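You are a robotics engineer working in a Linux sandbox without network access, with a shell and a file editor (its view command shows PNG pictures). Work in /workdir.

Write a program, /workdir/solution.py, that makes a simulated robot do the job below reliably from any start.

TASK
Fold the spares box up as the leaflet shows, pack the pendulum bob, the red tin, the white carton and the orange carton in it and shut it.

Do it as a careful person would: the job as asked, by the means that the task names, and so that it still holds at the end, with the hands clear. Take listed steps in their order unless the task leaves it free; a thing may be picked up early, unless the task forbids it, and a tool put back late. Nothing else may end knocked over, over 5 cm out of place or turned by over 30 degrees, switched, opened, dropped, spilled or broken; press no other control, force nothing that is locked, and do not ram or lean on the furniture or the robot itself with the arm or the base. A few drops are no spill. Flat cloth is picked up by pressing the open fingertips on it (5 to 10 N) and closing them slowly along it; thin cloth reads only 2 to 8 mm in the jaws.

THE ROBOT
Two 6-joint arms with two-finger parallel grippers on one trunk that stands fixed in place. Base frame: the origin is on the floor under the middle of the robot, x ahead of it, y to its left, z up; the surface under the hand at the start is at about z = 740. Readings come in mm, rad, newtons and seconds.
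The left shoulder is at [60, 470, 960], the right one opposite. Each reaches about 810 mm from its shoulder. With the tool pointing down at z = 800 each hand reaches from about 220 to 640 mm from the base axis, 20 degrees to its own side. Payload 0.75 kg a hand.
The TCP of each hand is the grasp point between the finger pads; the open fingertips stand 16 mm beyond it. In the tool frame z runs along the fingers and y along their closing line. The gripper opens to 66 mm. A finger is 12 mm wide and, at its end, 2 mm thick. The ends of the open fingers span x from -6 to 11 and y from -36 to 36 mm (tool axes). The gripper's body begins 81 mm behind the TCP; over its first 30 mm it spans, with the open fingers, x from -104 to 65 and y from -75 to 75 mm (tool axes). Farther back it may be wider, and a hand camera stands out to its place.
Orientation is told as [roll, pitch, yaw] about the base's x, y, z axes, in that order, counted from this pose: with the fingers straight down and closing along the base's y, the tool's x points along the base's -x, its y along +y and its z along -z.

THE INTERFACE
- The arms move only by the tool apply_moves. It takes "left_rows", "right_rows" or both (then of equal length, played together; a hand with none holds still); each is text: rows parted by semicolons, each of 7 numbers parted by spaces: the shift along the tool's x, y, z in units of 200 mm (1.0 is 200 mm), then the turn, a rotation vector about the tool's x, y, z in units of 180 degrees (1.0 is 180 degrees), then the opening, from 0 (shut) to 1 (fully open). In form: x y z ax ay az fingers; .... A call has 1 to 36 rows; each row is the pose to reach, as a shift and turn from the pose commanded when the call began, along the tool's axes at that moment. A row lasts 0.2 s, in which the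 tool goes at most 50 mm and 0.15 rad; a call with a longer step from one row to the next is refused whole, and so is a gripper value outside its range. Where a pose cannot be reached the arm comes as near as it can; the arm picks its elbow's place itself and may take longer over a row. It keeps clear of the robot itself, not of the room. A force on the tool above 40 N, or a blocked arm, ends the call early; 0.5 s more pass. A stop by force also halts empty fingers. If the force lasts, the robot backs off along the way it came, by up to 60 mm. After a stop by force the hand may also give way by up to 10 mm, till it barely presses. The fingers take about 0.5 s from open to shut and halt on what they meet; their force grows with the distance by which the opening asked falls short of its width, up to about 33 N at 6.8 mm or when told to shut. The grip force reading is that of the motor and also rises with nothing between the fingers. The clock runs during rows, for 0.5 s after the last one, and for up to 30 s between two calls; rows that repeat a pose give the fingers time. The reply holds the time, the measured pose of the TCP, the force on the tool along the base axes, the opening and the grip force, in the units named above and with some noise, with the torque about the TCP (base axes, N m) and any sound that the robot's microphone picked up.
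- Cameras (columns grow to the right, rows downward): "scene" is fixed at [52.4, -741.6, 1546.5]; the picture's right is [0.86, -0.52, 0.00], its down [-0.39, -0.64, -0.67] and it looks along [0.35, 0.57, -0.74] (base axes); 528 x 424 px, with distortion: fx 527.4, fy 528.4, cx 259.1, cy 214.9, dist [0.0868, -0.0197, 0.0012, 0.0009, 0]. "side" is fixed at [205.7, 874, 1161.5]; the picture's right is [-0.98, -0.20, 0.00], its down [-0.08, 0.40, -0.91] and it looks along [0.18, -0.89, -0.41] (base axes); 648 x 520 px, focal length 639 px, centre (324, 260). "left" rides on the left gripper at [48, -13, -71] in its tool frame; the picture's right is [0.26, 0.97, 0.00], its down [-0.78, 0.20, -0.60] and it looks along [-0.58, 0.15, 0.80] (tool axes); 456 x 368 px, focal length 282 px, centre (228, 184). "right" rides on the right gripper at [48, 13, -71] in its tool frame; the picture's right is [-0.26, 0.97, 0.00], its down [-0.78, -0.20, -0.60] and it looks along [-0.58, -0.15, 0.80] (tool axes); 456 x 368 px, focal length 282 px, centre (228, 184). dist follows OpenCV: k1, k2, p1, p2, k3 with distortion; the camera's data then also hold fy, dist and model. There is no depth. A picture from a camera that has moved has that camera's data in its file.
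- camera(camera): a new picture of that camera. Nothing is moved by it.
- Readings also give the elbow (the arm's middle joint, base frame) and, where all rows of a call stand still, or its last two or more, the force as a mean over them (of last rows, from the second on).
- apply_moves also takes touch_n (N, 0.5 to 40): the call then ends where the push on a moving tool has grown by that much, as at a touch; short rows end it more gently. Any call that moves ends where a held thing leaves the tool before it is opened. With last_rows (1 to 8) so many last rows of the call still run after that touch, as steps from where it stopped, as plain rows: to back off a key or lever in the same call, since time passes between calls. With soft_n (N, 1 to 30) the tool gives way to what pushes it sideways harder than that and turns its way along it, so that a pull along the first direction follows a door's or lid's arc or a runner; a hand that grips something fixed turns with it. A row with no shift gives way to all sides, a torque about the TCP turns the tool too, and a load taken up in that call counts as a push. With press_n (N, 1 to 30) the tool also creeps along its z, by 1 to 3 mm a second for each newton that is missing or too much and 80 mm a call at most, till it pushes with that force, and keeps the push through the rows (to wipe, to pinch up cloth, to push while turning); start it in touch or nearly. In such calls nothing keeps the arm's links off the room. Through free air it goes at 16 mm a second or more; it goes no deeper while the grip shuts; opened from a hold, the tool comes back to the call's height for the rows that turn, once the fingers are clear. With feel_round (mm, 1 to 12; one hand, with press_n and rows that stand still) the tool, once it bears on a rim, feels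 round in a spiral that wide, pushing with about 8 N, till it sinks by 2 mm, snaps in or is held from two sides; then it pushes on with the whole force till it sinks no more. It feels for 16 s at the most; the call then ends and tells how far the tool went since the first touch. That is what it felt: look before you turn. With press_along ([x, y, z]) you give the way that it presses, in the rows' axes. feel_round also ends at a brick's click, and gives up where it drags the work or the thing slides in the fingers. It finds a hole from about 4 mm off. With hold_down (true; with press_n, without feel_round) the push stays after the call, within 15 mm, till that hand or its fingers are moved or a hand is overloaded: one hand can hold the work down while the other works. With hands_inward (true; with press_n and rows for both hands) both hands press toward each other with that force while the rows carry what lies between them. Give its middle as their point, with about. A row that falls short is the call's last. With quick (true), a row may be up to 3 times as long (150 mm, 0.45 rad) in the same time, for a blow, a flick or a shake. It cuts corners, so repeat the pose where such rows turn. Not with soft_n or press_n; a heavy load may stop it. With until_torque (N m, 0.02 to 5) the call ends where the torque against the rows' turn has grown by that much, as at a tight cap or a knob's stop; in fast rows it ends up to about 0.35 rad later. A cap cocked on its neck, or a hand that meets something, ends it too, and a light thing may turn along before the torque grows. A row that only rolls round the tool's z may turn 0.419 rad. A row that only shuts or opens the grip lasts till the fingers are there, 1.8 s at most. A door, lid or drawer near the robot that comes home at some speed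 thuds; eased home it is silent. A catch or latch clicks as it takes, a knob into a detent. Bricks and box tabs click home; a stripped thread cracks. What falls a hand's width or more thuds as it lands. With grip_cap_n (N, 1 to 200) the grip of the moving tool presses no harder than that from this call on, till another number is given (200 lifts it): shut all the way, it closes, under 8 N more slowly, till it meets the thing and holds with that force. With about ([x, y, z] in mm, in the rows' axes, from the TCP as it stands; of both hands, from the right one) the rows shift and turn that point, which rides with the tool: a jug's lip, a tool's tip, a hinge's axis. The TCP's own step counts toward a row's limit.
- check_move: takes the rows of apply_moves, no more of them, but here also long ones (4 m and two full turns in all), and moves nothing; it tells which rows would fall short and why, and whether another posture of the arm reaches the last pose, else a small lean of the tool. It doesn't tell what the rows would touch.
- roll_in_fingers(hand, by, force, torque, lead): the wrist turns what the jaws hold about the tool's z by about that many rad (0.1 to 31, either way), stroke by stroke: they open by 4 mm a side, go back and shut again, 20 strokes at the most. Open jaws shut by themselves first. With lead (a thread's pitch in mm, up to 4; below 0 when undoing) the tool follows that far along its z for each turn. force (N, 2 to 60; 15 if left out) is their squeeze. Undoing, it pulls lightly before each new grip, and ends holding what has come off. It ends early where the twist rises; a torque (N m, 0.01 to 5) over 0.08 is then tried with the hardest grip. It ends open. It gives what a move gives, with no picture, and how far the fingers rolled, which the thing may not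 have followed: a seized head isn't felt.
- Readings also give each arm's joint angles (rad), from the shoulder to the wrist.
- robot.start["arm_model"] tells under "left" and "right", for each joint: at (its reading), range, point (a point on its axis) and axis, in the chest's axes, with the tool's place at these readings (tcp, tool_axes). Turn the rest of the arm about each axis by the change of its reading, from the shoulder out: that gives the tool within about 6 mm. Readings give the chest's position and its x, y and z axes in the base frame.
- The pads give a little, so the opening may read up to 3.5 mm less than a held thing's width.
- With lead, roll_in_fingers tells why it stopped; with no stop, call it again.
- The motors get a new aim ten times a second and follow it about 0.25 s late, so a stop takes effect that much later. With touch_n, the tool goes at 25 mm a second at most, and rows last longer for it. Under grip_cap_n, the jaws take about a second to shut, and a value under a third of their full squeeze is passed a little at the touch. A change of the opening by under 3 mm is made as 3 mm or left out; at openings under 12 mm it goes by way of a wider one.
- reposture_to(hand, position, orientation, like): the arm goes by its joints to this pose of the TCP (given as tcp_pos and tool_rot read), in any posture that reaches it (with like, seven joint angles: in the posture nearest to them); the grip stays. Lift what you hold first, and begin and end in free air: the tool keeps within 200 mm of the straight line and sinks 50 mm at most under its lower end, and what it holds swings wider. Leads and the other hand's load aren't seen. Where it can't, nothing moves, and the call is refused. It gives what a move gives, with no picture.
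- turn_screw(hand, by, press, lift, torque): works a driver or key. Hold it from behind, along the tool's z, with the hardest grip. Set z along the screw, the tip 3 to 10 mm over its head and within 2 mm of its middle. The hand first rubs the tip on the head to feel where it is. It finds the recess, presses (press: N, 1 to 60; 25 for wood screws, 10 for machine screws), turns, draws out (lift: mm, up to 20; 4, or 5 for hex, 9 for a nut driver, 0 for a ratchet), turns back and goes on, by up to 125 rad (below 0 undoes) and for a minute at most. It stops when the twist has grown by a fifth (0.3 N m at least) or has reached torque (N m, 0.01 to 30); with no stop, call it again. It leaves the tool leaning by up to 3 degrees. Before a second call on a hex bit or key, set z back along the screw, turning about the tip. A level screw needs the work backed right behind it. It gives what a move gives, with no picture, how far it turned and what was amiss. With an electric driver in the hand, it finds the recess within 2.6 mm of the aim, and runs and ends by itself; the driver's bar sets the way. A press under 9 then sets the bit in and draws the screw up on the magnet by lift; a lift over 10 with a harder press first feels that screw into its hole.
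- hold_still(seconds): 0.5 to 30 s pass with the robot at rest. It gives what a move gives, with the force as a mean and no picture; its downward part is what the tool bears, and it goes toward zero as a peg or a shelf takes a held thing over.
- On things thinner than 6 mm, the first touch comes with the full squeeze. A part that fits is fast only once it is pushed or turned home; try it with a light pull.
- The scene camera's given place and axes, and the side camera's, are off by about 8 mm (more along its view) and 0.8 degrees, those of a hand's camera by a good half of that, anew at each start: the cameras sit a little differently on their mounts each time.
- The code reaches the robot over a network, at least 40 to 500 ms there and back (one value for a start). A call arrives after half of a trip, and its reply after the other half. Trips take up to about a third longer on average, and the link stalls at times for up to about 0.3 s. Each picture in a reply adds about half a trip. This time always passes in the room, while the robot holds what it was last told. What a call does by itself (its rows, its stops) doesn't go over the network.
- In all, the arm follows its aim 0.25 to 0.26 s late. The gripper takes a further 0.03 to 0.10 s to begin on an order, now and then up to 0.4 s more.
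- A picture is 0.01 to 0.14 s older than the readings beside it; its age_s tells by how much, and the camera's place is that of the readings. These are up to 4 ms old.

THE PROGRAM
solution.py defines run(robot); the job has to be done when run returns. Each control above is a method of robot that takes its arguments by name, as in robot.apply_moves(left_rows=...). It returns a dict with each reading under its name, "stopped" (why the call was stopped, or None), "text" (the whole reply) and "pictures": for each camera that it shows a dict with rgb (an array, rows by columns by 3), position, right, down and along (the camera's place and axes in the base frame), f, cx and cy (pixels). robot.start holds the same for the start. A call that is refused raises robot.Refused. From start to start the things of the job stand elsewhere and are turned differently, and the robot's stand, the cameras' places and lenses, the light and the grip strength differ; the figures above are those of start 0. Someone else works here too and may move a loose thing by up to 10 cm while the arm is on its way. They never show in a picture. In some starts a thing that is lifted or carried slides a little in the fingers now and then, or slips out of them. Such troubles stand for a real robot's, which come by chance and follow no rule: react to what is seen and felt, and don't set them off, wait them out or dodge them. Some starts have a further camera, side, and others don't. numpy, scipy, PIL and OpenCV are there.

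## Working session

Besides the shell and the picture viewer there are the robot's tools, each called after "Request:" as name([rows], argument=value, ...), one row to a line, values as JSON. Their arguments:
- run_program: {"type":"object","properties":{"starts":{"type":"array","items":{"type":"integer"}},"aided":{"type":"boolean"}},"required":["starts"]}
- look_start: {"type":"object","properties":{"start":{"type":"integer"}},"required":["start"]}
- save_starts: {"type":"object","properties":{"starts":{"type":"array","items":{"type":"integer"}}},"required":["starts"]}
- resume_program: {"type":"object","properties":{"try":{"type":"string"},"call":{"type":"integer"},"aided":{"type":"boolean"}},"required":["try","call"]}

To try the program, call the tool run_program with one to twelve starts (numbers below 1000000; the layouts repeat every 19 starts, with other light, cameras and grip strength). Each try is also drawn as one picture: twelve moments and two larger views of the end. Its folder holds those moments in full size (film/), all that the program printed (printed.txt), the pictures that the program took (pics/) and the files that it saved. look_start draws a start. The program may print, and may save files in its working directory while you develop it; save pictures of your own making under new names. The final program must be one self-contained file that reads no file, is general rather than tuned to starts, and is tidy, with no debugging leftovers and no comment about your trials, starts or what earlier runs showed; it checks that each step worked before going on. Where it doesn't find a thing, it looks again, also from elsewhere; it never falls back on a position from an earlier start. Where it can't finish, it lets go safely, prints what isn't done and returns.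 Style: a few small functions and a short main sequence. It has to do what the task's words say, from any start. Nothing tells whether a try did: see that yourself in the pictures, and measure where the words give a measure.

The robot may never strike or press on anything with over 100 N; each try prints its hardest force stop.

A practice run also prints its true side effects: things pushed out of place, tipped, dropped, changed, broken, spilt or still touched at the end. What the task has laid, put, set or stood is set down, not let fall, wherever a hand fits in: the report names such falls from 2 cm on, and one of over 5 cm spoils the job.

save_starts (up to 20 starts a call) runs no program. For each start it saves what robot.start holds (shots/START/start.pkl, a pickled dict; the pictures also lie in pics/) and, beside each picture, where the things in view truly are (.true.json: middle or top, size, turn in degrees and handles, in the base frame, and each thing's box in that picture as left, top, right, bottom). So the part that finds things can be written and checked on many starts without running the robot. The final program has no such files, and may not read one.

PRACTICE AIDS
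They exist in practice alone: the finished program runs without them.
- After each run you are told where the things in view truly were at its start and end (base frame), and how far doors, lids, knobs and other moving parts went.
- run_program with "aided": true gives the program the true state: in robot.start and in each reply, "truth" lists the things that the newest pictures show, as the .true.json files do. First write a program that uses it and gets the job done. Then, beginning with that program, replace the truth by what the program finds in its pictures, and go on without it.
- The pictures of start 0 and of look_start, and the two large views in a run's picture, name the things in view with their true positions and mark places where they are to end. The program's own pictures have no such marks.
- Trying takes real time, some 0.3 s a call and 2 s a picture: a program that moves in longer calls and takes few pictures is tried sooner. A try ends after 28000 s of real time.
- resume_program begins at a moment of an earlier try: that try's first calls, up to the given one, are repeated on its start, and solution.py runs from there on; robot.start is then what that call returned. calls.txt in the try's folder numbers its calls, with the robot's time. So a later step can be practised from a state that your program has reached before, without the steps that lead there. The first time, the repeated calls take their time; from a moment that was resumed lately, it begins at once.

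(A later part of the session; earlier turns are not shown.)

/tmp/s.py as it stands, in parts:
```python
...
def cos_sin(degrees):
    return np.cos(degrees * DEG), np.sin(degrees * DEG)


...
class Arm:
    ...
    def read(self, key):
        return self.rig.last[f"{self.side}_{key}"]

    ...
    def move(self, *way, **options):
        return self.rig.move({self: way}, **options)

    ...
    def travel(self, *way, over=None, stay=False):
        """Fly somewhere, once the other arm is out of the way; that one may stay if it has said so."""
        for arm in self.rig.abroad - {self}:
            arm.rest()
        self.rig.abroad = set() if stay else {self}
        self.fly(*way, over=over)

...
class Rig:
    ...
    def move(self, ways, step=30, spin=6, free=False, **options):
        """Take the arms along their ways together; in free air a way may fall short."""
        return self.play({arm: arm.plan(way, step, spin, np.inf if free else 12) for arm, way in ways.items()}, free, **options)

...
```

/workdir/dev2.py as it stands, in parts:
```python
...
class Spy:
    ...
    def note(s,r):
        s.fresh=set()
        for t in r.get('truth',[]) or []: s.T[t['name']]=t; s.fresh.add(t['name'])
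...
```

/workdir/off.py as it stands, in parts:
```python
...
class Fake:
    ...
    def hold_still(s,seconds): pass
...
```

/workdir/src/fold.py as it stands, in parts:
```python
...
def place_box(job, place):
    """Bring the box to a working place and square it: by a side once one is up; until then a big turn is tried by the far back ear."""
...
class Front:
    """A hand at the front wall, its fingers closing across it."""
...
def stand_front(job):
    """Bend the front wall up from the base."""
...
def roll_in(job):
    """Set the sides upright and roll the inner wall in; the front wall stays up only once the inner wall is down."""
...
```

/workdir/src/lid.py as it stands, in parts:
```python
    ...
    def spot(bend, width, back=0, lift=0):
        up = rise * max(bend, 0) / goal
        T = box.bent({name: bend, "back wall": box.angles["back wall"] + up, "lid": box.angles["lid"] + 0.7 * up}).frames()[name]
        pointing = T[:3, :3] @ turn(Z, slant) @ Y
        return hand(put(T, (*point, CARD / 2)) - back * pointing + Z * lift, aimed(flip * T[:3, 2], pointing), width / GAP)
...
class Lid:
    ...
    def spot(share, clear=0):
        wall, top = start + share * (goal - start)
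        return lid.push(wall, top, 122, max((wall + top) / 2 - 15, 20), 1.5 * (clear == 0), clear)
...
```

```bash
cd /workdir; cat src/look.py src/main.py dev2.py go.sh logs.sh c.sh
```

```text
from things import *

HANDY = {"left": vec(340, 260, 950), "right": vec(340, -400, 950)}
TURNS = [(-70, 10, -20), (-60, -10, 25), (-25, 30, 0), (-10, -15, -30), (10, -15, 30), (25, 30, 0), (60, -10, -25), (70, 10, 20)]


class Job:
    """The robot, its cameras, and what it knows of the box."""

    def __init__(self, robot):
        self.rig = Rig(robot)
        self.left, self.right = self.rig.left, self.rig.right
        self.gains = {name: cast_of(picture["rgb"]) for name, picture in robot.start["pictures"].items()}
        self.box = None

    def view(self, name):
        return View(self.rig.robot.camera(camera=name)["pictures"][name], self.gains[name], getattr(self.rig, name, None))

    def look(self, arm, target, turns, distance=330):
        """Views of a target between the open fingers, with the wrist at about each yaw, pitch and roll."""
        views, sight = [], arm.mount[:3, :3] @ turn(X, 6) @ Z
        for yaw, pitch, roll in turns:
            R = turn(Z, heading(arm.out_to(target)) + yaw) @ turn(Y, pitch) @ turn(X, roll) @ aimed(Y)
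            wish = np.clip(target - R @ (sight * distance + arm.mount[:3, 3]), (280, -999, self.rig.headroom + 30), (470, 999, 1150))
            for retreat in np.arange(0, 0.8, 0.08):
                place = wish + retreat * (HANDY[arm.side] - wish)
                swivel = Rotation.align_vectors([unit(target - place - R @ arm.mount[:3, 3])], [R @ sight])[0].as_matrix()
                spot = Spot(frame(place, swivel @ R), 1)
                if arm.reaches(spot):
                    arm.travel(spot)
                    views.append(self.view(arm.side))
                    break
        return views

    def know(self, box):
        self.box = box
        self.rig.headroom = max(np.vstack(box.outlines())[:, 2].max() + 50, TABLE + 100)

    def see(self, arm, v, doubts=()):
        """Look at the box about v and bring its place and creases up to date; doubts gives creases' least, likely and greatest angles."""
        doubts = dict(doubts)
        self.know(self.box.bent({name: angles[1] for name, angles in doubts.items()}))
        box, views = self.box, []
        for turns in ([(-35, 12, 0), (35, 12, 0)], [(0, 25, 0), (60, 5, 15)], [(-60, 5, -15), (0, -10, 0)]):
            views = views[-1:] + self.look(arm, box.at(0, v, 20), turns)
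            for lost in (False, True):
                box = search_box(views, self.box.angles) if lost else box
                fit = refit(views, box, {name: angles[::2] for name, angles in doubts.items()})
                mat, _, card = overlap(views, fit.box)
                note("see", fit, card, mat, lost)
                if sum(fit.matched.values()) > 90 and mat < 0.012 * card:
                    return self.know(Box(level(fit.box.T), fit.box.angles))
        raise Stuck("the box is not to be seen as it should be")


def calibrate_arms(job):
    """Learn from the flat blank how far the arms' readings are off."""
    for _ in range(3):
        sightings = []
        for arm, v in ((job.right, -40), (job.left, 20)):
            fits = [(view, fit_box([view], search_box([view]), FREE)) for view in job.look(arm, job.box.at(0, v, 0), TURNS, 310)]
            note("sighted", fits)
            sightings += [(view, fit) for view, fit in fits if sum(fit.matched.values()) > 60]
        while min(sum(view.arm is arm for view, _ in sightings) for arm in (job.left, job.right)) >= 4:
            box, misses = calibrate(sightings)
            if misses.max() < 2:
                job.know(box)
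                note("calibrated", misses)
                return
            del sightings[misses.argmax()]
    raise Stuck("the flat blank is not to be found")


def find_blank(job):
    views = [job.view("scene"), job.view("right")]
    job.know(search_box(views + job.look(job.right, vec(400, -280, TABLE), [(-30, 10, 0), (30, 10, 0)], 400)))
    calibrate_arms(job)
from lid import *


def fold_sides(job):
    job.see(job.right, -30)
    place_box(job, FAR_SIDE)
    calibrate_arms(job)
    fold_side(job, "left side", FAR_SIDE, 146)
    fold_side(job, "right side", NEAR_SIDE, 139)


def fold_all_ears(job):
    place_box(job, BACK_EARS)
    fold_ears(job, "back", job.right, Pin(job.left, job.box, 60, 40), -70)
    lift_inner_wall(job)
    place_box(job, FRONT)
    fold_ears(job, "front", job.left, Pin(job.right, job.box, -35, 30), 90)


STEPS = [find_blank, clear_table, fold_sides, fold_all_ears, fold_front, raise_lid, fold_tabs, pack, shut]


def let_go(rig):
    for arm in (rig.left, rig.right):
        loose = Spot(arm.pose, max(arm.grip, min(arm.width / GAP + 0.2, 1)))
        arm.move(loose, loose, raised(loose, rig.headroom + 30), step=20, free=True)


def run(robot):
    job = Job(robot)
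    for number, step in enumerate(STEPS):
        try:
            step(job)
        except (Stuck, robot.Refused) as reason:
            print(f"Stopped, as {reason}. Not done:", ", ".join(left.__name__.replace("_", " ") for left in STEPS[number:]))
            return let_go(job.rig)
    print("The box is folded, packed and shut.")
# development wrapper: logs the truth beside the program's estimates, saves and restores its state
import sys, pickle, os, time, traceback
sys.path.insert(0,'/workdir/src')
from main import *
import main
np.set_printoptions(precision=1,suppress=True,linewidth=250)
SHORT={'front wall':'F','wall top':'T','inner wall':'I','right side':'RS','left side':'LS','right front ear':'RF','left front ear':'LF','right back ear':'RB','left back ear':'LB','back wall':'B','lid':'LID','left lid wing':'LW','right lid wing':'RW','lid flap':'FL'}
SHOW={'fold_sides':'LS RS LF LB RF RB','fold_all_ears':'LS RS LF LB RF RB I T','fold_front':'LS RS LF RF F T I','raise_lid':'B LID LB RB F','fold_tabs':'B LID LW RW FL','pack':'B LID','shut':'B LID LW RW FL LB RB'}
class Spy:
    def __init__(s,robot):
        s._r=robot; s.start=robot.start; s.Refused=robot.Refused; s.T={}; s.n=0; s.fresh=set(); s.show=''; s.log=lambda *a:None; s.note(robot.start); s.t=0
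    def note(s,r):
        s.fresh=set()
        for t in r.get('truth',[]) or []: s.T[t['name']]=t; s.fresh.add(t['name'])
    def __getattr__(s,k):
        f=getattr(s._r,k)
        def g(**kw):
            r=f(**kw); s.n+=1; s.note(r); s.t=r.get('time_s',s.t)
            if r.get('stopped'): s.log('!! %d STOP %s'%(s.n,r['stopped'][11:70].split(';')[0]),*([] if 'held' in r['stopped'] else [(vec(*r[k+'_tcp_pos']).round(),vec(*r[k+'_wrist_force']).round(),r[k+'_joint angles'][4:]) for k in ('left','right') if k in r['stopped']]))
            for m in re.findall(r'(?im)^.*(?:click|thud|crack|sound|heard|micro).*$',r.get('text','')): s.log('!! %d %s'%(s.n,m[:80]))
            return r
        return g
    def box(s):
        b=s.T['spares box']; return frame([*b['centre'][:2],740],turn(Z,b['yaw']+180))
    def angles(s): return {k:s.T['spares box '+k]['now'] for k,v in SHORT.items() if 'spares box '+k in s.T}
    def ang(s,est=None):
        if 'spares box' not in s.T: return ''
        b=s.T['spares box']
        o='box %d %d %.0f%s |'%(*b['centre'][:2],(b['yaw']+360)%360-180,' t%s'%b['tilt'] if b['tilt'] else '')
        for k,v in SHORT.items():
            n='spares box '+k
            if n in s.T and v in s.show.split() and (abs(s.T[n]['now'])>1 or est and abs(est[k])>2):
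                o+=' %s%s%.0f'%(v,'=' if n in s.fresh else '~',s.T[n]['now'])+('(%+.0f)'%(est[k]-s.T[n]['now']) if est and abs(est[k]-s.T[n]['now'])>2.5 else '')
        return o
def play(robot,resume=None,until=None,verbose=(),only=None,steps=None,pics=False):
    if steps:
        import exp; main.STEPS=[getattr(exp,k) for k in steps]
    f=open('log.txt','w',buffering=1); log=lambda *a: print(*a,file=f)
    s=Spy(robot); s.log=log; first=0; G=np.eye(4); t0=time.time()
    if resume:
        S=pickle.load(open(f'/workdir/runs/{resume[0]}/state_{resume[1]}.pkl','rb'))
        now=s.start; s.start=S['start']; job=Job(s); job.rig.last=now if 'left_tcp_pos' in now else S['last']; s.n=resume[1]; s.T={**S['T'],**s.T}
        for a in (job.left,job.right):
            o=S[a.side]; a.errors=o['errors']; a.row=Row(*[o[k] for k in Row._fields])
        job.know(Box(S['box'],S['angles'])); G=S['G']; first=S['step']; job.rig.abroad={getattr(job.rig,k) for k in S.get('abroad',())}
    else: job=Job(s)
    aided='spares box' in s.T
    os.makedirs('views',exist_ok=True); plain=job.view
    def view(name):
        v=plain(name); a=v.arm
        pickle.dump(dict(picture={**v.picture,'rgb':cv2.imencode('.png',v.picture['rgb'])[1]},name=name,q=v.q,width=a and a.width,errors=a and a.errors,gains=job.gains[name],T=dict(s.T),fresh=s.fresh,G=G,box=job.box and (job.box.T,job.box.angles)),open('views/%04d.pkl'%s.n,'wb'))
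        return v
    job.view=view; pickle.dump({k:v for k,v in s.start.items()},open('start.pkl','wb'))
    def hook(tag,*a):
        nonlocal G
        if tag=='see':
            fit,card,mat,lost=a; e=untwist(inv(G@s.box())@fit.box.T) if aided else np.zeros(6)
            log('%d see%s'%(s.n,' LOST' if lost else ''),vec(e[0],e[1],e[5]*57),'n%d m%.1f%%'%(sum(fit.matched.values()),100*mat/max(card,1)),s.ang(fit.box.angles) if aided else (fit.box.T[:2,3],round(heading(fit.box.T[:3,0])),{SHORT[k]:round(x) for k,x in fit.box.angles.items() if SHORT[k] in s.show.split()}))
        elif tag=='sighted':
            n=[sum(f.matched.values()) for v,f in a[0]]
            if sum(k>100 for k in n)<6: log(s.n,'matched',n)
        elif tag=='dbg':
            a[0](s,log,lambda: Box(job.box.T,s.angles()),G)
        elif tag=='calibrated':
            if aided: s.camera(camera='scene'); G=job.box.T@inv(s.box())
            log(s.n,'cal',len(a[0]),a[0].max().round(1),'G',put(G,s.box()[:3,3])-s.box()[:3,3] if aided else '','%.1f'%heading(G[:3,0]))
        elif tag=='find':
            name,place,yaw,score=a; t=s.T.get(name)
            if t and 'bob' in name: t=dict(t,yaw=t['yaw']+90,centre=vec(*t['centre'])-turn(Z,t['yaw'])@Y*6)
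            e=(place-put(G,(*t['centre'][:2],740)))[:2] if t and aided else np.zeros(2)
            if 'find' in verbose or score<0.65 or abs(e).max()>3: log('%d find'%s.n,name,place[:2].round(),'%.2f'%score,e,'dyaw %.0f'%((yaw-t['yaw']+90)%180-90) if t and aided else '')
        elif tag in ('aside','pack'):
            g,place=a; log('%d %s'%(s.n,tag),g.thing.name,g.arm.side,g.thing.place[:2].round(),'->',place[:2].round(),'lean %.0f w%d cost %.0f'%(np.arccos(-g.R[2,2])/DEG,g.width,g.cost))
        elif step.__name__ in verbose or tag.split()[0] in verbose or tag in verbose:
            arm=a[0]
            if aided and pics: s.camera(camera='scene' if tag.split()[0] in ('push','grip','twisted','tuck','tucked','pressed','tipped') else arm.side)
            Bi=inv(job.box.T)
            log('%d  %s'%(s.n,tag),*[put(Bi,arm.tip(k)) for k in (1,-1)],(Bi[:3,:3]@vec(*arm.read('wrist_force'))).round().astype(int),'g',arm.width,arm.read('grasp_force'),s.ang() if aided else '')
    note.hook=hook
    try:
        for k,step in enumerate(main.STEPS):
            if k<first or only and step.__name__ not in only: continue
            s.show=SHOW.get(step.__name__,getattr(step,'show','')); step(job)
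            S=dict(start=s.start,last=job.rig.last,T=s.T,box=job.box.T,angles=job.box.angles,G=G,step=k+1,abroad=[a.side for a in job.rig.abroad])
            for a in (job.left,job.right): S[a.side]=dict(a.row._asdict(),errors=a.errors)
            pickle.dump(S,open(f'state_{s.n}.pkl','wb')); log('== %s done at call %d, %d s, real %d s cpu %d'%(step.__name__,s.n,s.t,time.time()-t0,time.process_time()))
            if step.__name__==until: break
        else: log('ALL DONE')
    except Stuck as why: log('STUCK in',step.__name__,s.n,why)
    except Exception: log(traceback.format_exc()[-1500:])
#!/bin/bash
# go.sh "args of play"
printf 'import sys; sys.path.insert(0,"/workdir")\nimport dev2\ndef run(robot): dev2.play(robot,%s)\n' "$1" > /workdir/solution.py
#!/bin/bash
# logs.sh [grep args]: logs of the last batch
b=$(ls -d /workdir/runs/* | tail -1 | sed 's/_start.*//')
for d in ${b}_*; do echo "#### $(basename $d) $(stat -c %y $d/start.pkl $d/log.txt | cut -c12-19 | xargs)"; if [ $# -gt 0 ]; then grep -E "$@" $d/log.txt; else cat $d/log.txt; fi | sed -E 's/  +/ /g; s/\[ /[/g; s/ \]/]/g; s/stopped in //; s/; the commanded.*//; s/\(the readings.*//'; done
#!/bin/bash
# compact filter for logs
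sed -E 's/  +/ /g; s/\[ /[/g; s/ \]/]/g; s/; the comman.*//; s/\(the read.*//; s/\. / /g; s/\.\]/]/g' | cut -c1-${1:-175}
```

```bash
cd /workdir; grep -n "grip_cap" src/*.py | cut -c1-200; cat > exp.py <<'EOF'
from main import *
import os
def variant(L):
    f='/workdir/counter'; k=int(open(f).read()); open(f,'w').write(str(k+1)); return L[k%len(L)]
def before_crease(job):
    stand_front(job)
    place_box(job, ROLLING)
    job.see(job.left, 90)
before_crease.show='F T I'
def crease2(arm, box, depth, w, dv):
    a=box.angles
    front, start = Front(arm, box, (133, 3), -1, 5, 0, 0), a["front wall"] + 0.47*(a["wall top"]+a["inner wall"]-15) - 1
    def sleeve(bend, width, back=0, press=0):
        return front.spot(vec(86.5+dv, 1.5) + 49 * vec(*cos_sin(bend)) + back * vec(*cos_sin(60)), 0, width, 30, 0, (0, -press))
    def tilted(tilt, press=0):
        return front.spot((133.5+dv, CARD), -1, 4.6, -tilt, 0, (0, -press))._replace(grip=0)
    arm.travel(sleeve(start, 54, 70))
    arm.move(sleeve(start, 54, -depth), sleeve(start, 30, -depth), sleeve(start, 14, -depth), *[sleeve(start, w, -depth)]*3, step=14)
    note("narrow", arm)
    arm.move(*[sleeve(start * (1 - t), w, -depth+(depth-1)*t, 9 * t * t) for t in np.linspace(0, 1, 10)])
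    note("flat", arm)
    arm.move(*[tilted(-30, 9)] * 5)
    note("clamp", arm)
    arm.move(*[tilted(tilt, 11) for tilt in (-15, 0, 12, 24, 33)], spin=3)
    note("bent", arm)
    arm.rig.robot.hold_still(seconds=20)
    arm.move(tilted(0), front.spot((123+dv, 15), -1, 30, 0, 0), spin=4, free=True)
    arm.move(front.spot((121+dv, 105), -1, 30, 0, 0), free=True)
    note("off", arm)
V=eval(open('/workdir/variants').read())
def crease(job):
    v=variant(V); note("V"+str(v).replace(' ',''), job.left)
    crease2(job.left, job.box, *v)
crease.show='F T I'
def roll(job):
    job.rig.heard = ""
    roll_in(job)
roll.show='F T I LS RS LF RF'
def latch(job): pass
EOF
echo 0 > counter; echo "[(4,0,0),(4,6.1,0),(8,0,0),(8,6.1,0),(1,0,0),(1,6.1,0)]" > variants
./go.sh "steps=['find_blank','clear_table','fold_sides','fold_all_ears','before_crease','crease','roll','latch'],until='crease',verbose=('crease',),pics=True,resume=('102_start199',453)"; ls runs/102_start199/*.pkl; sed -n '453p' runs/102_start199/calls.txt | cut -c1-200
```

```text
runs/102_start199/start.pkl
runs/102_start199/state_170.pkl
runs/102_start199/state_328.pkl
runs/102_start199/state_41.pkl
runs/102_start199/state_418.pkl
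runs/102_start199/state_453.pkl
runs/102_start199/state_469.pkl
runs/102_start199/state_519.pkl
453 1085.0 s camera
```

Request:
resume_program(try="102_start199", call=453, aided=true)

```text
start 199: the program ran to its end; ended at 1128 s after 14 calls; force stops 0; side effects: none; picture: runs/103_start199/film.png
truly, at the start (base frame, mm): spares box middle [470.0, -302.0, 741.0], turned 166.0 degrees; pendulum bob middle [610.0, -37.0, 749.0], turned 49.0 degrees; spares box inside top [470.0, -304.0, 743.0], turned 166.0 degrees; red tin middle [394.0, -54.0, 749.0], turned -34.0 degrees; white carton middle [310.0, 267.0, 749.0], turned 104.0 degrees; orange carton middle [503.0, 56.0, 750.0], turned 85.0 degrees; spares box right front ear middle [389.0, -167.0, 741.0], turned to -0.0 degrees (shut 90.0, open 0.0); spares box right side middle [362.0, -276.0, 741.0], turned to 0.0 degrees (shut 90.0, open 0.0); spares box front wall middle [496.0, -194.0, 741.0], turned to -0.0 degrees (shut 90.0, open 0.0); spares box wall top middle [503.0, -167.0, 741.0], turned to -0.0 degrees (shut 90.0, open 0.0); spares box inner wall middle [509.0, -140.0, 741.0], turned to 0.0 degrees (shut 90.0, open 0.0); spares box right back ear middle [336.0, -384.0, 741.0], turned to 0.0 degrees (shut 90.0, open 0.0); spares box back wall middle [444.0, -410.0, 741.0], turned to -0.0 degrees (shut 90.0, open 0.0); pendulum spider middle [502.0, 230.0, 765.0], turned -92.0 degrees; spares box left front ear middle [605.0, -219.0, 741.0], turned to -0.0 degrees (shut 90.0, open 0.0); spares box left side middle [578.0, -328.0, 741.0], turned to 0.0 degrees (shut 90.0, open 0.0)
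truly, at the end (base frame, mm): spares box middle [375.0, -31.0, 742.0], turned 177.0 degrees; pendulum bob middle [336.0, 510.0, 749.0], turned 130.0 degrees; spares box inside top [375.0, -32.0, 743.0], turned 177.0 degrees; red tin middle [397.0, 271.0, 749.0], turned -8.0 degrees; white carton middle [310.0, 267.0, 749.0], turned 104.0 degrees; orange carton middle [341.0, 392.0, 750.0], turned 112.0 degrees; spares box inner wall middle [383.0, 107.0, 783.0], turned to 11.3 degrees (shut 90.0, open 0.0); spares box wall top middle [383.0, 104.0, 756.0], turned to 62.9 degrees (shut 90.0, open 0.0); spares box front wall middle [381.0, 80.0, 747.0], turned to 12.8 degrees (shut 90.0, open 0.0); spares box left front ear middle [441.0, 52.0, 769.0], turned to 83.4 degrees (shut 90.0, open 0.0); spares box right front ear middle [318.0, 62.0, 770.0], turned to 78.0 degrees (shut 90.0, open 0.0); spares box left side middle [464.0, -36.0, 766.0], turned to 82.9 degrees (shut 90.0, open 0.0); pendulum spider middle [502.0, 230.0, 765.0], turned -92.0 degrees; spares box right side middle [285.0, -25.0, 766.0], turned to 81.6 degrees (shut 90.0, open 0.0); spares box left back ear middle [432.0, -122.0, 769.0], turned to 80.3 degrees (shut 90.0, open 0.0); spares box right back ear middle [306.0, -115.0, 770.0], turned to 77.9 degrees (shut 90.0, open 0.0)
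truly, parts that move: spares box right front ear turns from 90 (shut) to 0 (open) degrees: -0 at the start, -7.9 to 152.4 on the way, 78 at the end; spares box right side turns from 90 (shut) to 0 (open) degrees: 0 at the start, 0 to 138.4 on the way, 81.6 at the end; spares box front wall turns from 90 (shut) to 0 (open) degrees: -0 at the start, -0.7 to 90.6 on the way, 12.8 at the end; spares box wall top turns from 90 (shut) to 0 (open) degrees: -0 at the start, -0.1 to 107.1 on the way, 62.9 at the end; spares box inner wall turns from 90 (shut) to 0 (open) degrees: 0 at the start, 0 to 34.4 on the way, 11.3 at the end; spares box right back ear turns from 90 (shut) to 0 (open) degrees: 0 at the start, -7.9 to 152.2 on the way, 77.9 at the end; spares box back wall turns from 90 (shut) to 0 (open) degrees: -0 at the start, -0 to 0.6 on the way, 0 at the end; spares box left front ear turns from 90 (shut) to 0 (open) degrees: -0 at the start, -12.8 to 157.2 on the way, 83.4 at the end
```

Request:
resume_program(try="102_start199", call=453, aided=true)

```text
start 199: the program ran to its end; ended at 1130 s after 14 calls; force stops 0; side effects: none; picture: runs/104_start199/film.png
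truly, at the start (base frame, mm): spares box middle [470.0, -302.0, 741.0], turned 166.0 degrees; pendulum bob middle [610.0, -37.0, 749.0], turned 49.0 degrees; spares box inside top [470.0, -304.0, 743.0], turned 166.0 degrees; red tin middle [394.0, -54.0, 749.0], turned -34.0 degrees; white carton middle [310.0, 267.0, 749.0], turned 104.0 degrees; orange carton middle [503.0, 56.0, 750.0], turned 85.0 degrees; spares box right front ear middle [389.0, -167.0, 741.0], turned to -0.0 degrees (shut 90.0, open 0.0); spares box right side middle [362.0, -276.0, 741.0], turned to 0.0 degrees (shut 90.0, open 0.0); spares box front wall middle [496.0, -194.0, 741.0], turned to -0.0 degrees (shut 90.0, open 0.0); spares box wall top middle [503.0, -167.0, 741.0], turned to -0.0 degrees (shut 90.0, open 0.0); spares box inner wall middle [509.0, -140.0, 741.0], turned to 0.0 degrees (shut 90.0, open 0.0); spares box right back ear middle [336.0, -384.0, 741.0], turned to 0.0 degrees (shut 90.0, open 0.0); spares box back wall middle [444.0, -410.0, 741.0], turned to -0.0 degrees (shut 90.0, open 0.0); pendulum spider middle [502.0, 230.0, 765.0], turned -92.0 degrees; spares box left front ear middle [605.0, -219.0, 741.0], turned to -0.0 degrees (shut 90.0, open 0.0); spares box left side middle [578.0, -328.0, 741.0], turned to 0.0 degrees (shut 90.0, open 0.0)
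truly, at the end (base frame, mm): spares box middle [373.0, -30.0, 742.0], turned 176.0 degrees; pendulum bob middle [336.0, 510.0, 749.0], turned 130.0 degrees; spares box inside top [373.0, -32.0, 743.0], turned 176.0 degrees; red tin middle [397.0, 271.0, 749.0], turned -8.0 degrees; white carton middle [310.0, 267.0, 749.0], turned 104.0 degrees; orange carton middle [341.0, 392.0, 750.0], turned 112.0 degrees; spares box inner wall middle [382.0, 107.0, 783.0], turned to 12.5 degrees (shut 90.0, open 0.0); spares box wall top middle [382.0, 105.0, 756.0], turned to 62.6 degrees (shut 90.0, open 0.0); spares box front wall middle [380.0, 80.0, 747.0], turned to 12.7 degrees (shut 90.0, open 0.0); spares box left front ear middle [439.0, 52.0, 769.0], turned to 83.5 degrees (shut 90.0, open 0.0); spares box right front ear middle [317.0, 63.0, 770.0], turned to 78.1 degrees (shut 90.0, open 0.0); spares box left side middle [463.0, -36.0, 766.0], turned to 82.9 degrees (shut 90.0, open 0.0); pendulum spider middle [502.0, 230.0, 765.0], turned -92.0 degrees; spares box right side middle [283.0, -24.0, 766.0], turned to 81.4 degrees (shut 90.0, open 0.0); spares box left back ear middle [430.0, -122.0, 769.0], turned to 80.4 degrees (shut 90.0, open 0.0); spares box right back ear middle [304.0, -115.0, 770.0], turned to 78.0 degrees (shut 90.0, open 0.0)
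truly, parts that move: spares box right front ear turns from 90 (shut) to 0 (open) degrees: -0 at the start, -0 to 78.6 on the way, 78.1 at the end; spares box right side turns from 90 (shut) to 0 (open) degrees: 0 at the start, 0 to 82.8 on the way, 81.4 at the end; spares box front wall turns from 90 (shut) to 0 (open) degrees: -0 at the start, -0 to 44.4 on the way, 12.7 at the end; spares box wall top turns from 90 (shut) to 0 (open) degrees: -0 at the start, -0 to 106.8 on the way, 62.6 at the end; spares box inner wall turns from 90 (shut) to 0 (open) degrees: 0 at the start, 0 to 23.3 on the way, 12.5 at the end; spares box right back ear turns from 90 (shut) to 0 (open) degrees: 0 at the start, 0 to 78.1 on the way, 78 at the end; spares box back wall turns from 90 (shut) to 0 (open) degrees: -0 at the start, -0 to -0 on the way, -0 at the end; spares box left front ear turns from 90 (shut) to 0 (open) degrees: -0 at the start, -0 to 83.8 on the way, 83.5 at the end
```

Request:
resume_program(try="102_start199", call=453, aided=true)

```text
start 199: the program ran to its end; ended at 1128 s after 14 calls; force stops 0; side effects: none; picture: runs/105_start199/film.png
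truly, at the start (base frame, mm): spares box middle [470.0, -302.0, 741.0], turned 166.0 degrees; pendulum bob middle [610.0, -37.0, 749.0], turned 49.0 degrees; spares box inside top [470.0, -304.0, 743.0], turned 166.0 degrees; red tin middle [394.0, -54.0, 749.0], turned -34.0 degrees; white carton middle [310.0, 267.0, 749.0], turned 104.0 degrees; orange carton middle [503.0, 56.0, 750.0], turned 85.0 degrees; spares box right front ear middle [389.0, -167.0, 741.0], turned to -0.0 degrees (shut 90.0, open 0.0); spares box right side middle [362.0, -276.0, 741.0], turned to 0.0 degrees (shut 90.0, open 0.0); spares box front wall middle [496.0, -194.0, 741.0], turned to -0.0 degrees (shut 90.0, open 0.0); spares box wall top middle [503.0, -167.0, 741.0], turned to -0.0 degrees (shut 90.0, open 0.0); spares box inner wall middle [509.0, -140.0, 741.0], turned to 0.0 degrees (shut 90.0, open 0.0); spares box right back ear middle [336.0, -384.0, 741.0], turned to 0.0 degrees (shut 90.0, open 0.0); spares box back wall middle [444.0, -410.0, 741.0], turned to -0.0 degrees (shut 90.0, open 0.0); pendulum spider middle [502.0, 230.0, 765.0], turned -92.0 degrees; spares box left front ear middle [605.0, -219.0, 741.0], turned to -0.0 degrees (shut 90.0, open 0.0); spares box left side middle [578.0, -328.0, 741.0], turned to 0.0 degrees (shut 90.0, open 0.0)
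truly, at the end (base frame, mm): spares box middle [374.0, -31.0, 742.0], turned 176.0 degrees; pendulum bob middle [336.0, 510.0, 749.0], turned 130.0 degrees; spares box inside top [373.0, -33.0, 743.0], turned 176.0 degrees; red tin middle [397.0, 271.0, 749.0], turned -8.0 degrees; white carton middle [310.0, 267.0, 749.0], turned 104.0 degrees; orange carton middle [341.0, 392.0, 750.0], turned 112.0 degrees; spares box inner wall middle [383.0, 106.0, 783.0], turned to 11.9 degrees (shut 90.0, open 0.0); spares box wall top middle [383.0, 104.0, 756.0], turned to 62.2 degrees (shut 90.0, open 0.0); spares box front wall middle [381.0, 79.0, 747.0], turned to 13.2 degrees (shut 90.0, open 0.0); spares box left front ear middle [440.0, 51.0, 769.0], turned to 83.4 degrees (shut 90.0, open 0.0); spares box right front ear middle [318.0, 62.0, 770.0], turned to 78.0 degrees (shut 90.0, open 0.0); pendulum spider middle [502.0, 230.0, 765.0], turned -92.0 degrees; spares box left side middle [463.0, -37.0, 766.0], turned to 82.9 degrees (shut 90.0, open 0.0); spares box right side middle [284.0, -25.0, 766.0], turned to 81.4 degrees (shut 90.0, open 0.0); spares box left back ear middle [430.0, -123.0, 769.0], turned to 80.3 degrees (shut 90.0, open 0.0); spares box right back ear middle [304.0, -116.0, 770.0], turned to 77.8 degrees (shut 90.0, open 0.0)
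truly, parts that move: spares box right front ear turns from 90 (shut) to 0 (open) degrees: -0 at the start, -0 to 79.3 on the way, 78 at the end; spares box right side turns from 90 (shut) to 0 (open) degrees: 0 at the start, 0 to 82.8 on the way, 81.4 at the end; spares box front wall turns from 90 (shut) to 0 (open) degrees: -0 at the start, -0 to 47 on the way, 13.2 at the end; spares box wall top turns from 90 (shut) to 0 (open) degrees: -0 at the start, -0 to 106.1 on the way, 62.2 at the end; spares box inner wall turns from 90 (shut) to 0 (open) degrees: 0 at the start, 0 to 22.8 on the way, 11.9 at the end; spares box right back ear turns from 90 (shut) to 0 (open) degrees: 0 at the start, 0 to 78.1 on the way, 77.8 at the end; spares box back wall turns from 90 (shut) to 0 (open) degrees: -0 at the start, -0 to -0 on the way, -0 at the end; spares box left front ear turns from 90 (shut) to 0 (open) degrees: -0 at the start, -0 to 83.8 on the way, 83.4 at the end
```

Request:
resume_program(try="102_start199", call=453, aided=true)

```text
start 199: the program ran to its end; ended at 1130 s after 14 calls; force stops 0; side effects: none; picture: runs/106_start199/film.png
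truly, at the start (base frame, mm): spares box middle [470.0, -302.0, 741.0], turned 166.0 degrees; pendulum bob middle [610.0, -37.0, 749.0], turned 49.0 degrees; spares box inside top [470.0, -304.0, 743.0], turned 166.0 degrees; red tin middle [394.0, -54.0, 749.0], turned -34.0 degrees; white carton middle [310.0, 267.0, 749.0], turned 104.0 degrees; orange carton middle [503.0, 56.0, 750.0], turned 85.0 degrees; spares box right front ear middle [389.0, -167.0, 741.0], turned to -0.0 degrees (shut 90.0, open 0.0); spares box right side middle [362.0, -276.0, 741.0], turned to 0.0 degrees (shut 90.0, open 0.0); spares box front wall middle [496.0, -194.0, 741.0], turned to -0.0 degrees (shut 90.0, open 0.0); spares box wall top middle [503.0, -167.0, 741.0], turned to -0.0 degrees (shut 90.0, open 0.0); spares box inner wall middle [509.0, -140.0, 741.0], turned to 0.0 degrees (shut 90.0, open 0.0); spares box right back ear middle [336.0, -384.0, 741.0], turned to 0.0 degrees (shut 90.0, open 0.0); spares box back wall middle [444.0, -410.0, 741.0], turned to -0.0 degrees (shut 90.0, open 0.0); pendulum spider middle [502.0, 230.0, 765.0], turned -92.0 degrees; spares box left front ear middle [605.0, -219.0, 741.0], turned to -0.0 degrees (shut 90.0, open 0.0); spares box left side middle [578.0, -328.0, 741.0], turned to 0.0 degrees (shut 90.0, open 0.0)
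truly, at the end (base frame, mm): spares box middle [375.0, -29.0, 742.0], turned 177.0 degrees; pendulum bob middle [336.0, 510.0, 749.0], turned 130.0 degrees; spares box inside top [375.0, -31.0, 743.0], turned 177.0 degrees; red tin middle [397.0, 271.0, 749.0], turned -8.0 degrees; white carton middle [310.0, 267.0, 749.0], turned 104.0 degrees; orange carton middle [341.0, 392.0, 750.0], turned 112.0 degrees; spares box inner wall middle [383.0, 107.0, 783.0], turned to 12.3 degrees (shut 90.0, open 0.0); spares box wall top middle [383.0, 106.0, 756.0], turned to 62.5 degrees (shut 90.0, open 0.0); spares box front wall middle [382.0, 81.0, 747.0], turned to 13.0 degrees (shut 90.0, open 0.0); spares box left front ear middle [441.0, 53.0, 769.0], turned to 83.4 degrees (shut 90.0, open 0.0); spares box right front ear middle [318.0, 63.0, 770.0], turned to 78.0 degrees (shut 90.0, open 0.0); spares box left side middle [464.0, -35.0, 766.0], turned to 82.9 degrees (shut 90.0, open 0.0); pendulum spider middle [502.0, 230.0, 765.0], turned -92.0 degrees; spares box right side middle [285.0, -24.0, 766.0], turned to 80.8 degrees (shut 90.0, open 0.0); spares box left back ear middle [432.0, -121.0, 769.0], turned to 80.3 degrees (shut 90.0, open 0.0); spares box right back ear middle [306.0, -114.0, 770.0], turned to 77.9 degrees (shut 90.0, open 0.0)
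truly, parts that move: spares box right front ear turns from 90 (shut) to 0 (open) degrees: -0 at the start, -0 to 78.9 on the way, 78 at the end; spares box right side turns from 90 (shut) to 0 (open) degrees: 0 at the start, 0 to 82.8 on the way, 80.8 at the end; spares box front wall turns from 90 (shut) to 0 (open) degrees: -0 at the start, -0 to 47.5 on the way, 13 at the end; spares box wall top turns from 90 (shut) to 0 (open) degrees: -0 at the start, -0 to 106.5 on the way, 62.5 at the end; spares box inner wall turns from 90 (shut) to 0 (open) degrees: 0 at the start, 0 to 24.1 on the way, 12.3 at the end; spares box right back ear turns from 90 (shut) to 0 (open) degrees: 0 at the start, 0 to 78.1 on the way, 77.9 at the end; spares box back wall turns from 90 (shut) to 0 (open) degrees: -0 at the start, -0 to -0 on the way, -0 at the end; spares box left front ear turns from 90 (shut) to 0 (open) degrees: -0 at the start, -0 to 83.8 on the way, 83.4 at the end
```

```bash
cd /workdir; for d in runs/10[3-6]*; do echo "## $d"; cat $d/log.txt | ./c.sh 150; done
```

```text
## runs/103_start199
454 V(4,0,0) [-65.1 109.6 237.4] [-79.9 46.3 237.6] [-10 13 -5] g 63.4 0.0 box 375 -23 -4 | F=42 T=1 I=14
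457 narrow [4.6 117.5 32.5] [4.6 113.3 34.9] [-2 3 6] g 3.2 25.0 box 376 -25 -4 | F=46 T=9 I=12
459 flat [3.6 134.9 0.7] [3.6 129 4.2] [-1 1 12] g 5.3 24.5 box 376 -24 -4 | F=2 T=56 I=12
461 clamp [4 135.8 0.6] [4 129.9 4] [3 -3 4] g 5.2 25.5 box 376 -24 -4 | F=2 T=56 I=12
463 bent [2.7 137.6 4.9] [2.8 133.9 2.5] [-12 16 14] g 2.9 25.3 box 375 -23 -4 | T=105 I=21
467 off [0.6 151.8 104.8] [0.6 121.8 104.8] [1 -1 -7] g 28.4 0.0 box 375 -31 -3 | F=13 T=63 I=11
== crease done at call 467, 1128 s, real 28 s cpu 0
## runs/104_start199
454 V(4,6.1,0) [-65.1 109.6 237.4] [-79.9 46.3 237.6] [-11 13 -6] g 63.4 0.0 box 375 -23 -4 | F=42 T=1 I=14
457 narrow [4 118 32] [4 113.7 34.5] [-5 4 4] g 3.4 22.1 box 376 -27 -4 | F=44 T=2 I=12
459 flat [2.3 136.9 0.8] [2.3 129.1 5.3] [-6 4 14] g 7.4 7.6 box 375 -25 -4 | F=3 T=29 I=22
461 clamp [2.5 135.7 0.9] [2.5 131.9 3] [0 -3 4] g 2.7 25.0 box 375 -25 -4 | T=53 I=14
463 bent [2.3 137.2 5.5] [2.3 133.4 3.1] [-11 14 13] g 2.9 25.4 box 374 -24 -4 | T=103 I=23
467 off [0.7 151 105.1] [0.8 120.8 105] [2 -1 -7] g 28.6 0.0 box 373 -30 -4 | F=13 T=63 I=12
== crease done at call 467, 1129 s, real 30 s cpu 0
## runs/105_start199
454 V(8,0,0) [-65.1 109.6 237.4] [-79.9 46.3 237.6] [-11 13 -6] g 63.4 0.0 box 375 -23 -4 | F=42 T=1 I=14
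457 narrow [3.1 114.4 28.5] [3 109.7 31.3] [-2 3 6] g 3.9 24.9 box 375 -25 -4 | F=47 T=3 I=14
459 flat [2.7 131.3 5] [2.7 120.9 11.2] [-1 -1 15] g 10.5 24.9 box 375 -24 -4 t1 | F=13 T=30 I=14
461 clamp [3 131.9 4.7] [3 121.5 10.8] [4 -5 8] g 10.5 25.0 box 375 -24 -4 t1 | F=13 T=31 I=14
463 bent [1.8 134.9 5.2] [1.8 130.9 2.6] [-11 14 13] g 3.1 25.3 box 375 -26 -4 t1 | T=102 I=23
467 off [1 152.3 104] [1 122.1 104.1] [2 -1 -7] g 28.6 0.0 box 374 -31 -4 | F=13 T=62 I=12
== crease done at call 467, 1128 s, real 28 s cpu 0
## runs/106_start199
454 V(8,6.1,0) [-65.1 109.6 237.4] [-79.9 46.3 237.6] [-11 13 -6] g 63.4 0.0 box 375 -23 -4 | F=42 T=1 I=14
457 narrow [5.3 115.7 29.7] [5.3 110 33.1] [-3 2 4] g 5.0 0.1 box 376 -25 -4 | F=48 T=1 I=14
459 flat [3.2 136.7 0.7] [3.2 126.3 6.7] [-4 2 13] g 10.4 14.1 box 376 -22 -4 t1 | F=6 T=36 I=14
461 clamp [3.1 137.2 0.5] [3.2 127 6.4] [5 -5 5] g 10.2 24.9 box 376 -22 -4 t1 | F=6 T=37 I=14
463 bent [2.5 137.4 4.9] [2.5 133.4 2.4] [-12 14 13] g 3.1 24.8 box 375 -23 -3 t1 | T=102 I=24
467 off [1.5 151.4 104.1] [1.6 121.4 103.9] [1 -2 -8] g 28.4 0.0 box 375 -29 -3 | F=13 T=62 I=12
== crease done at call 467, 1130 s, real 29 s cpu 0
```

```bash
cd /workdir; echo 0 > counter; echo "[(13,0,0),(0,0,0),(6.5,0,5)]" > variants
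```

```text
(no output)
```

Request:
resume_program(try="102_start199", call=453, aided=true)

```text
start 199: the program ran to its end; ended at 1127 s after 14 calls; force stops 1, the hardest at 43 N; side effects: none; picture: runs/107_start199/film.png
truly, at the start (base frame, mm): spares box middle [470.0, -302.0, 741.0], turned 166.0 degrees; pendulum bob middle [610.0, -37.0, 749.0], turned 49.0 degrees; spares box inside top [470.0, -304.0, 743.0], turned 166.0 degrees; red tin middle [394.0, -54.0, 749.0], turned -34.0 degrees; white carton middle [310.0, 267.0, 749.0], turned 104.0 degrees; orange carton middle [503.0, 56.0, 750.0], turned 85.0 degrees; spares box right front ear middle [389.0, -167.0, 741.0], turned to -0.0 degrees (shut 90.0, open 0.0); spares box right side middle [362.0, -276.0, 741.0], turned to 0.0 degrees (shut 90.0, open 0.0); spares box front wall middle [496.0, -194.0, 741.0], turned to -0.0 degrees (shut 90.0, open 0.0); spares box wall top middle [503.0, -167.0, 741.0], turned to -0.0 degrees (shut 90.0, open 0.0); spares box inner wall middle [509.0, -140.0, 741.0], turned to 0.0 degrees (shut 90.0, open 0.0); spares box right back ear middle [336.0, -384.0, 741.0], turned to 0.0 degrees (shut 90.0, open 0.0); spares box back wall middle [444.0, -410.0, 741.0], turned to -0.0 degrees (shut 90.0, open 0.0); pendulum spider middle [502.0, 230.0, 765.0], turned -92.0 degrees; spares box left front ear middle [605.0, -219.0, 741.0], turned to -0.0 degrees (shut 90.0, open 0.0); spares box left side middle [578.0, -328.0, 741.0], turned to 0.0 degrees (shut 90.0, open 0.0)
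truly, at the end (base frame, mm): spares box middle [373.0, -23.0, 741.0], turned 175.0 degrees; pendulum bob middle [336.0, 510.0, 749.0], turned 130.0 degrees; spares box inside top [373.0, -25.0, 743.0], turned 175.0 degrees; red tin middle [397.0, 271.0, 749.0], turned -8.0 degrees; white carton middle [310.0, 267.0, 749.0], turned 104.0 degrees; orange carton middle [341.0, 392.0, 750.0], turned 112.0 degrees; spares box inner wall middle [384.0, 104.0, 807.0], turned to 14.5 degrees (shut 90.0, open 0.0); spares box wall top middle [383.0, 99.0, 780.0], turned to 20.8 degrees (shut 90.0, open 0.0); spares box front wall middle [382.0, 80.0, 759.0], turned to 45.4 degrees (shut 90.0, open 0.0); spares box left front ear middle [441.0, 58.0, 770.0], turned to 83.9 degrees (shut 90.0, open 0.0); spares box right front ear middle [317.0, 71.0, 771.0], turned to 78.3 degrees (shut 90.0, open 0.0); spares box left side middle [463.0, -31.0, 766.0], turned to 81.8 degrees (shut 90.0, open 0.0); pendulum spider middle [502.0, 230.0, 765.0], turned -92.0 degrees; spares box right side middle [282.0, -16.0, 766.0], turned to 78.1 degrees (shut 90.0, open 0.0); spares box left back ear middle [429.0, -116.0, 770.0], turned to 80.4 degrees (shut 90.0, open 0.0); spares box right back ear middle [301.0, -107.0, 771.0], turned to 77.9 degrees (shut 90.0, open 0.0)
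truly, parts that move: spares box right front ear turns from 90 (shut) to 0 (open) degrees: -0 at the start, -0 to 95.6 on the way, 78.3 at the end; spares box right side turns from 90 (shut) to 0 (open) degrees: 0 at the start, 0 to 82.8 on the way, 78.1 at the end; spares box front wall turns from 90 (shut) to 0 (open) degrees: -0 at the start, -0 to 91.5 on the way, 45.4 at the end; spares box wall top turns from 90 (shut) to 0 (open) degrees: -0 at the start, -0 to 39.3 on the way, 20.8 at the end; spares box inner wall turns from 90 (shut) to 0 (open) degrees: 0 at the start, 0 to 14.5 on the way, 14.5 at the end; spares box right back ear turns from 90 (shut) to 0 (open) degrees: 0 at the start, 0 to 78.1 on the way, 77.9 at the end; spares box back wall turns from 90 (shut) to 0 (open) degrees: -0 at the start, -0 to -0 on the way, 0 at the end; spares box left front ear turns from 90 (shut) to 0 (open) degrees: -0 at the start, -0 to 98.9 on the way, 83.9 at the end
```

Request:
resume_program(try="102_start199", call=453, aided=true)

```text
start 199: the program ran to its end; ended at 1128 s after 14 calls; force stops 0; side effects: none; picture: runs/108_start199/film.png
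truly, at the start (base frame, mm): spares box middle [470.0, -302.0, 741.0], turned 166.0 degrees; pendulum bob middle [610.0, -37.0, 749.0], turned 49.0 degrees; spares box inside top [470.0, -304.0, 743.0], turned 166.0 degrees; red tin middle [394.0, -54.0, 749.0], turned -34.0 degrees; white carton middle [310.0, 267.0, 749.0], turned 104.0 degrees; orange carton middle [503.0, 56.0, 750.0], turned 85.0 degrees; spares box right front ear middle [389.0, -167.0, 741.0], turned to -0.0 degrees (shut 90.0, open 0.0); spares box right side middle [362.0, -276.0, 741.0], turned to 0.0 degrees (shut 90.0, open 0.0); spares box front wall middle [496.0, -194.0, 741.0], turned to -0.0 degrees (shut 90.0, open 0.0); spares box wall top middle [503.0, -167.0, 741.0], turned to -0.0 degrees (shut 90.0, open 0.0); spares box inner wall middle [509.0, -140.0, 741.0], turned to 0.0 degrees (shut 90.0, open 0.0); spares box right back ear middle [336.0, -384.0, 741.0], turned to 0.0 degrees (shut 90.0, open 0.0); spares box back wall middle [444.0, -410.0, 741.0], turned to -0.0 degrees (shut 90.0, open 0.0); pendulum spider middle [502.0, 230.0, 765.0], turned -92.0 degrees; spares box left front ear middle [605.0, -219.0, 741.0], turned to -0.0 degrees (shut 90.0, open 0.0); spares box left side middle [578.0, -328.0, 741.0], turned to 0.0 degrees (shut 90.0, open 0.0)
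truly, at the end (base frame, mm): spares box middle [373.0, -28.0, 742.0], turned 176.0 degrees; pendulum bob middle [336.0, 510.0, 749.0], turned 130.0 degrees; spares box inside top [373.0, -30.0, 743.0], turned 176.0 degrees; red tin middle [397.0, 271.0, 749.0], turned -8.0 degrees; white carton middle [310.0, 267.0, 749.0], turned 104.0 degrees; orange carton middle [341.0, 392.0, 750.0], turned 112.0 degrees; spares box inner wall middle [382.0, 109.0, 783.0], turned to 12.1 degrees (shut 90.0, open 0.0); spares box wall top middle [382.0, 107.0, 756.0], turned to 62.7 degrees (shut 90.0, open 0.0); spares box front wall middle [380.0, 82.0, 747.0], turned to 12.6 degrees (shut 90.0, open 0.0); spares box left front ear middle [439.0, 54.0, 769.0], turned to 83.6 degrees (shut 90.0, open 0.0); spares box right front ear middle [317.0, 65.0, 770.0], turned to 78.1 degrees (shut 90.0, open 0.0); spares box left side middle [462.0, -34.0, 766.0], turned to 82.9 degrees (shut 90.0, open 0.0); pendulum spider middle [502.0, 230.0, 765.0], turned -92.0 degrees; spares box right side middle [283.0, -22.0, 766.0], turned to 81.9 degrees (shut 90.0, open 0.0); spares box left back ear middle [429.0, -120.0, 769.0], turned to 80.4 degrees (shut 90.0, open 0.0); spares box right back ear middle [304.0, -112.0, 770.0], turned to 78.0 degrees (shut 90.0, open 0.0)
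truly, parts that move: spares box right front ear turns from 90 (shut) to 0 (open) degrees: -0 at the start, -0 to 78.9 on the way, 78.1 at the end; spares box right side turns from 90 (shut) to 0 (open) degrees: 0 at the start, 0 to 82.8 on the way, 81.9 at the end; spares box front wall turns from 90 (shut) to 0 (open) degrees: -0 at the start, -0 to 44.8 on the way, 12.6 at the end; spares box wall top turns from 90 (shut) to 0 (open) degrees: -0 at the start, -0 to 106.8 on the way, 62.7 at the end; spares box inner wall turns from 90 (shut) to 0 (open) degrees: 0 at the start, 0 to 23.3 on the way, 12.1 at the end; spares box right back ear turns from 90 (shut) to 0 (open) degrees: 0 at the start, 0 to 78.1 on the way, 78 at the end; spares box back wall turns from 90 (shut) to 0 (open) degrees: -0 at the start, -0 to -0 on the way, -0 at the end; spares box left front ear turns from 90 (shut) to 0 (open) degrees: -0 at the start, -0 to 83.8 on the way, 83.6 at the end
```

```bash
cd /workdir; for d in runs/10[7-9]*; do echo "## $d"; cat $d/log.txt | ./c.sh 150; done
```

```text
## runs/107_start199
454 V(13,0,0) [-65.1 109.6 237.4] [-79.9 46.3 237.6] [-11 13 -6] g 63.4 0.0 box 375 -23 -4 | F=42 T=1 I=14
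457 narrow [2.9 110 26.7] [2.9 105.7 29.2] [-4 4 7] g 3.4 24.9 box 375 -24 -4 | F=51 T=3 I=14
459 flat [3.2 124.1 13.6] [3.2 115.3 19] [-4 0 23] g 8.8 25.3 box 376 -23 -4 t1 | F=28 T=22 I=14
461 clamp [3.1 125.6 12] [3.1 116.4 17.6] [4 -6 13] g 9.2 25.0 box 376 -22 -4 t1 | F=27 T=23 I=14
463 bent [3.4 110.6 39.3] [3.4 98.4 32.9] [-12 11 36] g 12.2 24.7 box 376 -21 -4 | F=72 T=38 I=14
!! 465 STOP row 2 (left hand): the force on the tool passed its limit a (array([382., 72., 790]), array([-11., 16., 3]), [-0.295, 1.597, 1.038])
467 off [1.7 153.3 97.4] [1.8 123.1 96.9] [12 -10 -4] g 28.6 0.0 box 373 -23 -5 | F=45 T=21 I=14
== crease done at call 467, 1126 s, real 28 s cpu 0
## runs/108_start199
454 V(0,0,0) [-65.1 109.6 237.4] [-79.9 46.3 237.6] [-11 13 -6] g 63.4 0.0 box 375 -23 -4 | F=42 T=1 I=14
457 narrow [3.8 121.2 36.1] [3.8 117.5 38.3] [-3 4 6] g 2.7 24.9 box 375 -26 -4 | F=45 T=6 I=14
459 flat [3 136.6 1.2] [3 132.8 3.4] [-6 4 12] g 2.8 24.9 box 374 -25 -4 | T=49 I=15
461 clamp [2.1 137.2 0.5] [2.1 133.4 2.6] [0 -2 4] g 2.8 24.9 box 374 -24 -4 | T=49 I=15
463 bent [2.1 137.4 5] [2.2 133.6 2.5] [-11 15 14] g 2.9 24.7 box 374 -23 -4 | T=103 I=23
467 off [1.4 151 105.2] [1.6 121.1 105.5] [2 0 -7] g 28.4 0.0 box 373 -28 -4 | F=13 T=63 I=12
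== crease done at call 467, 1127 s, real 31 s cpu 0
```

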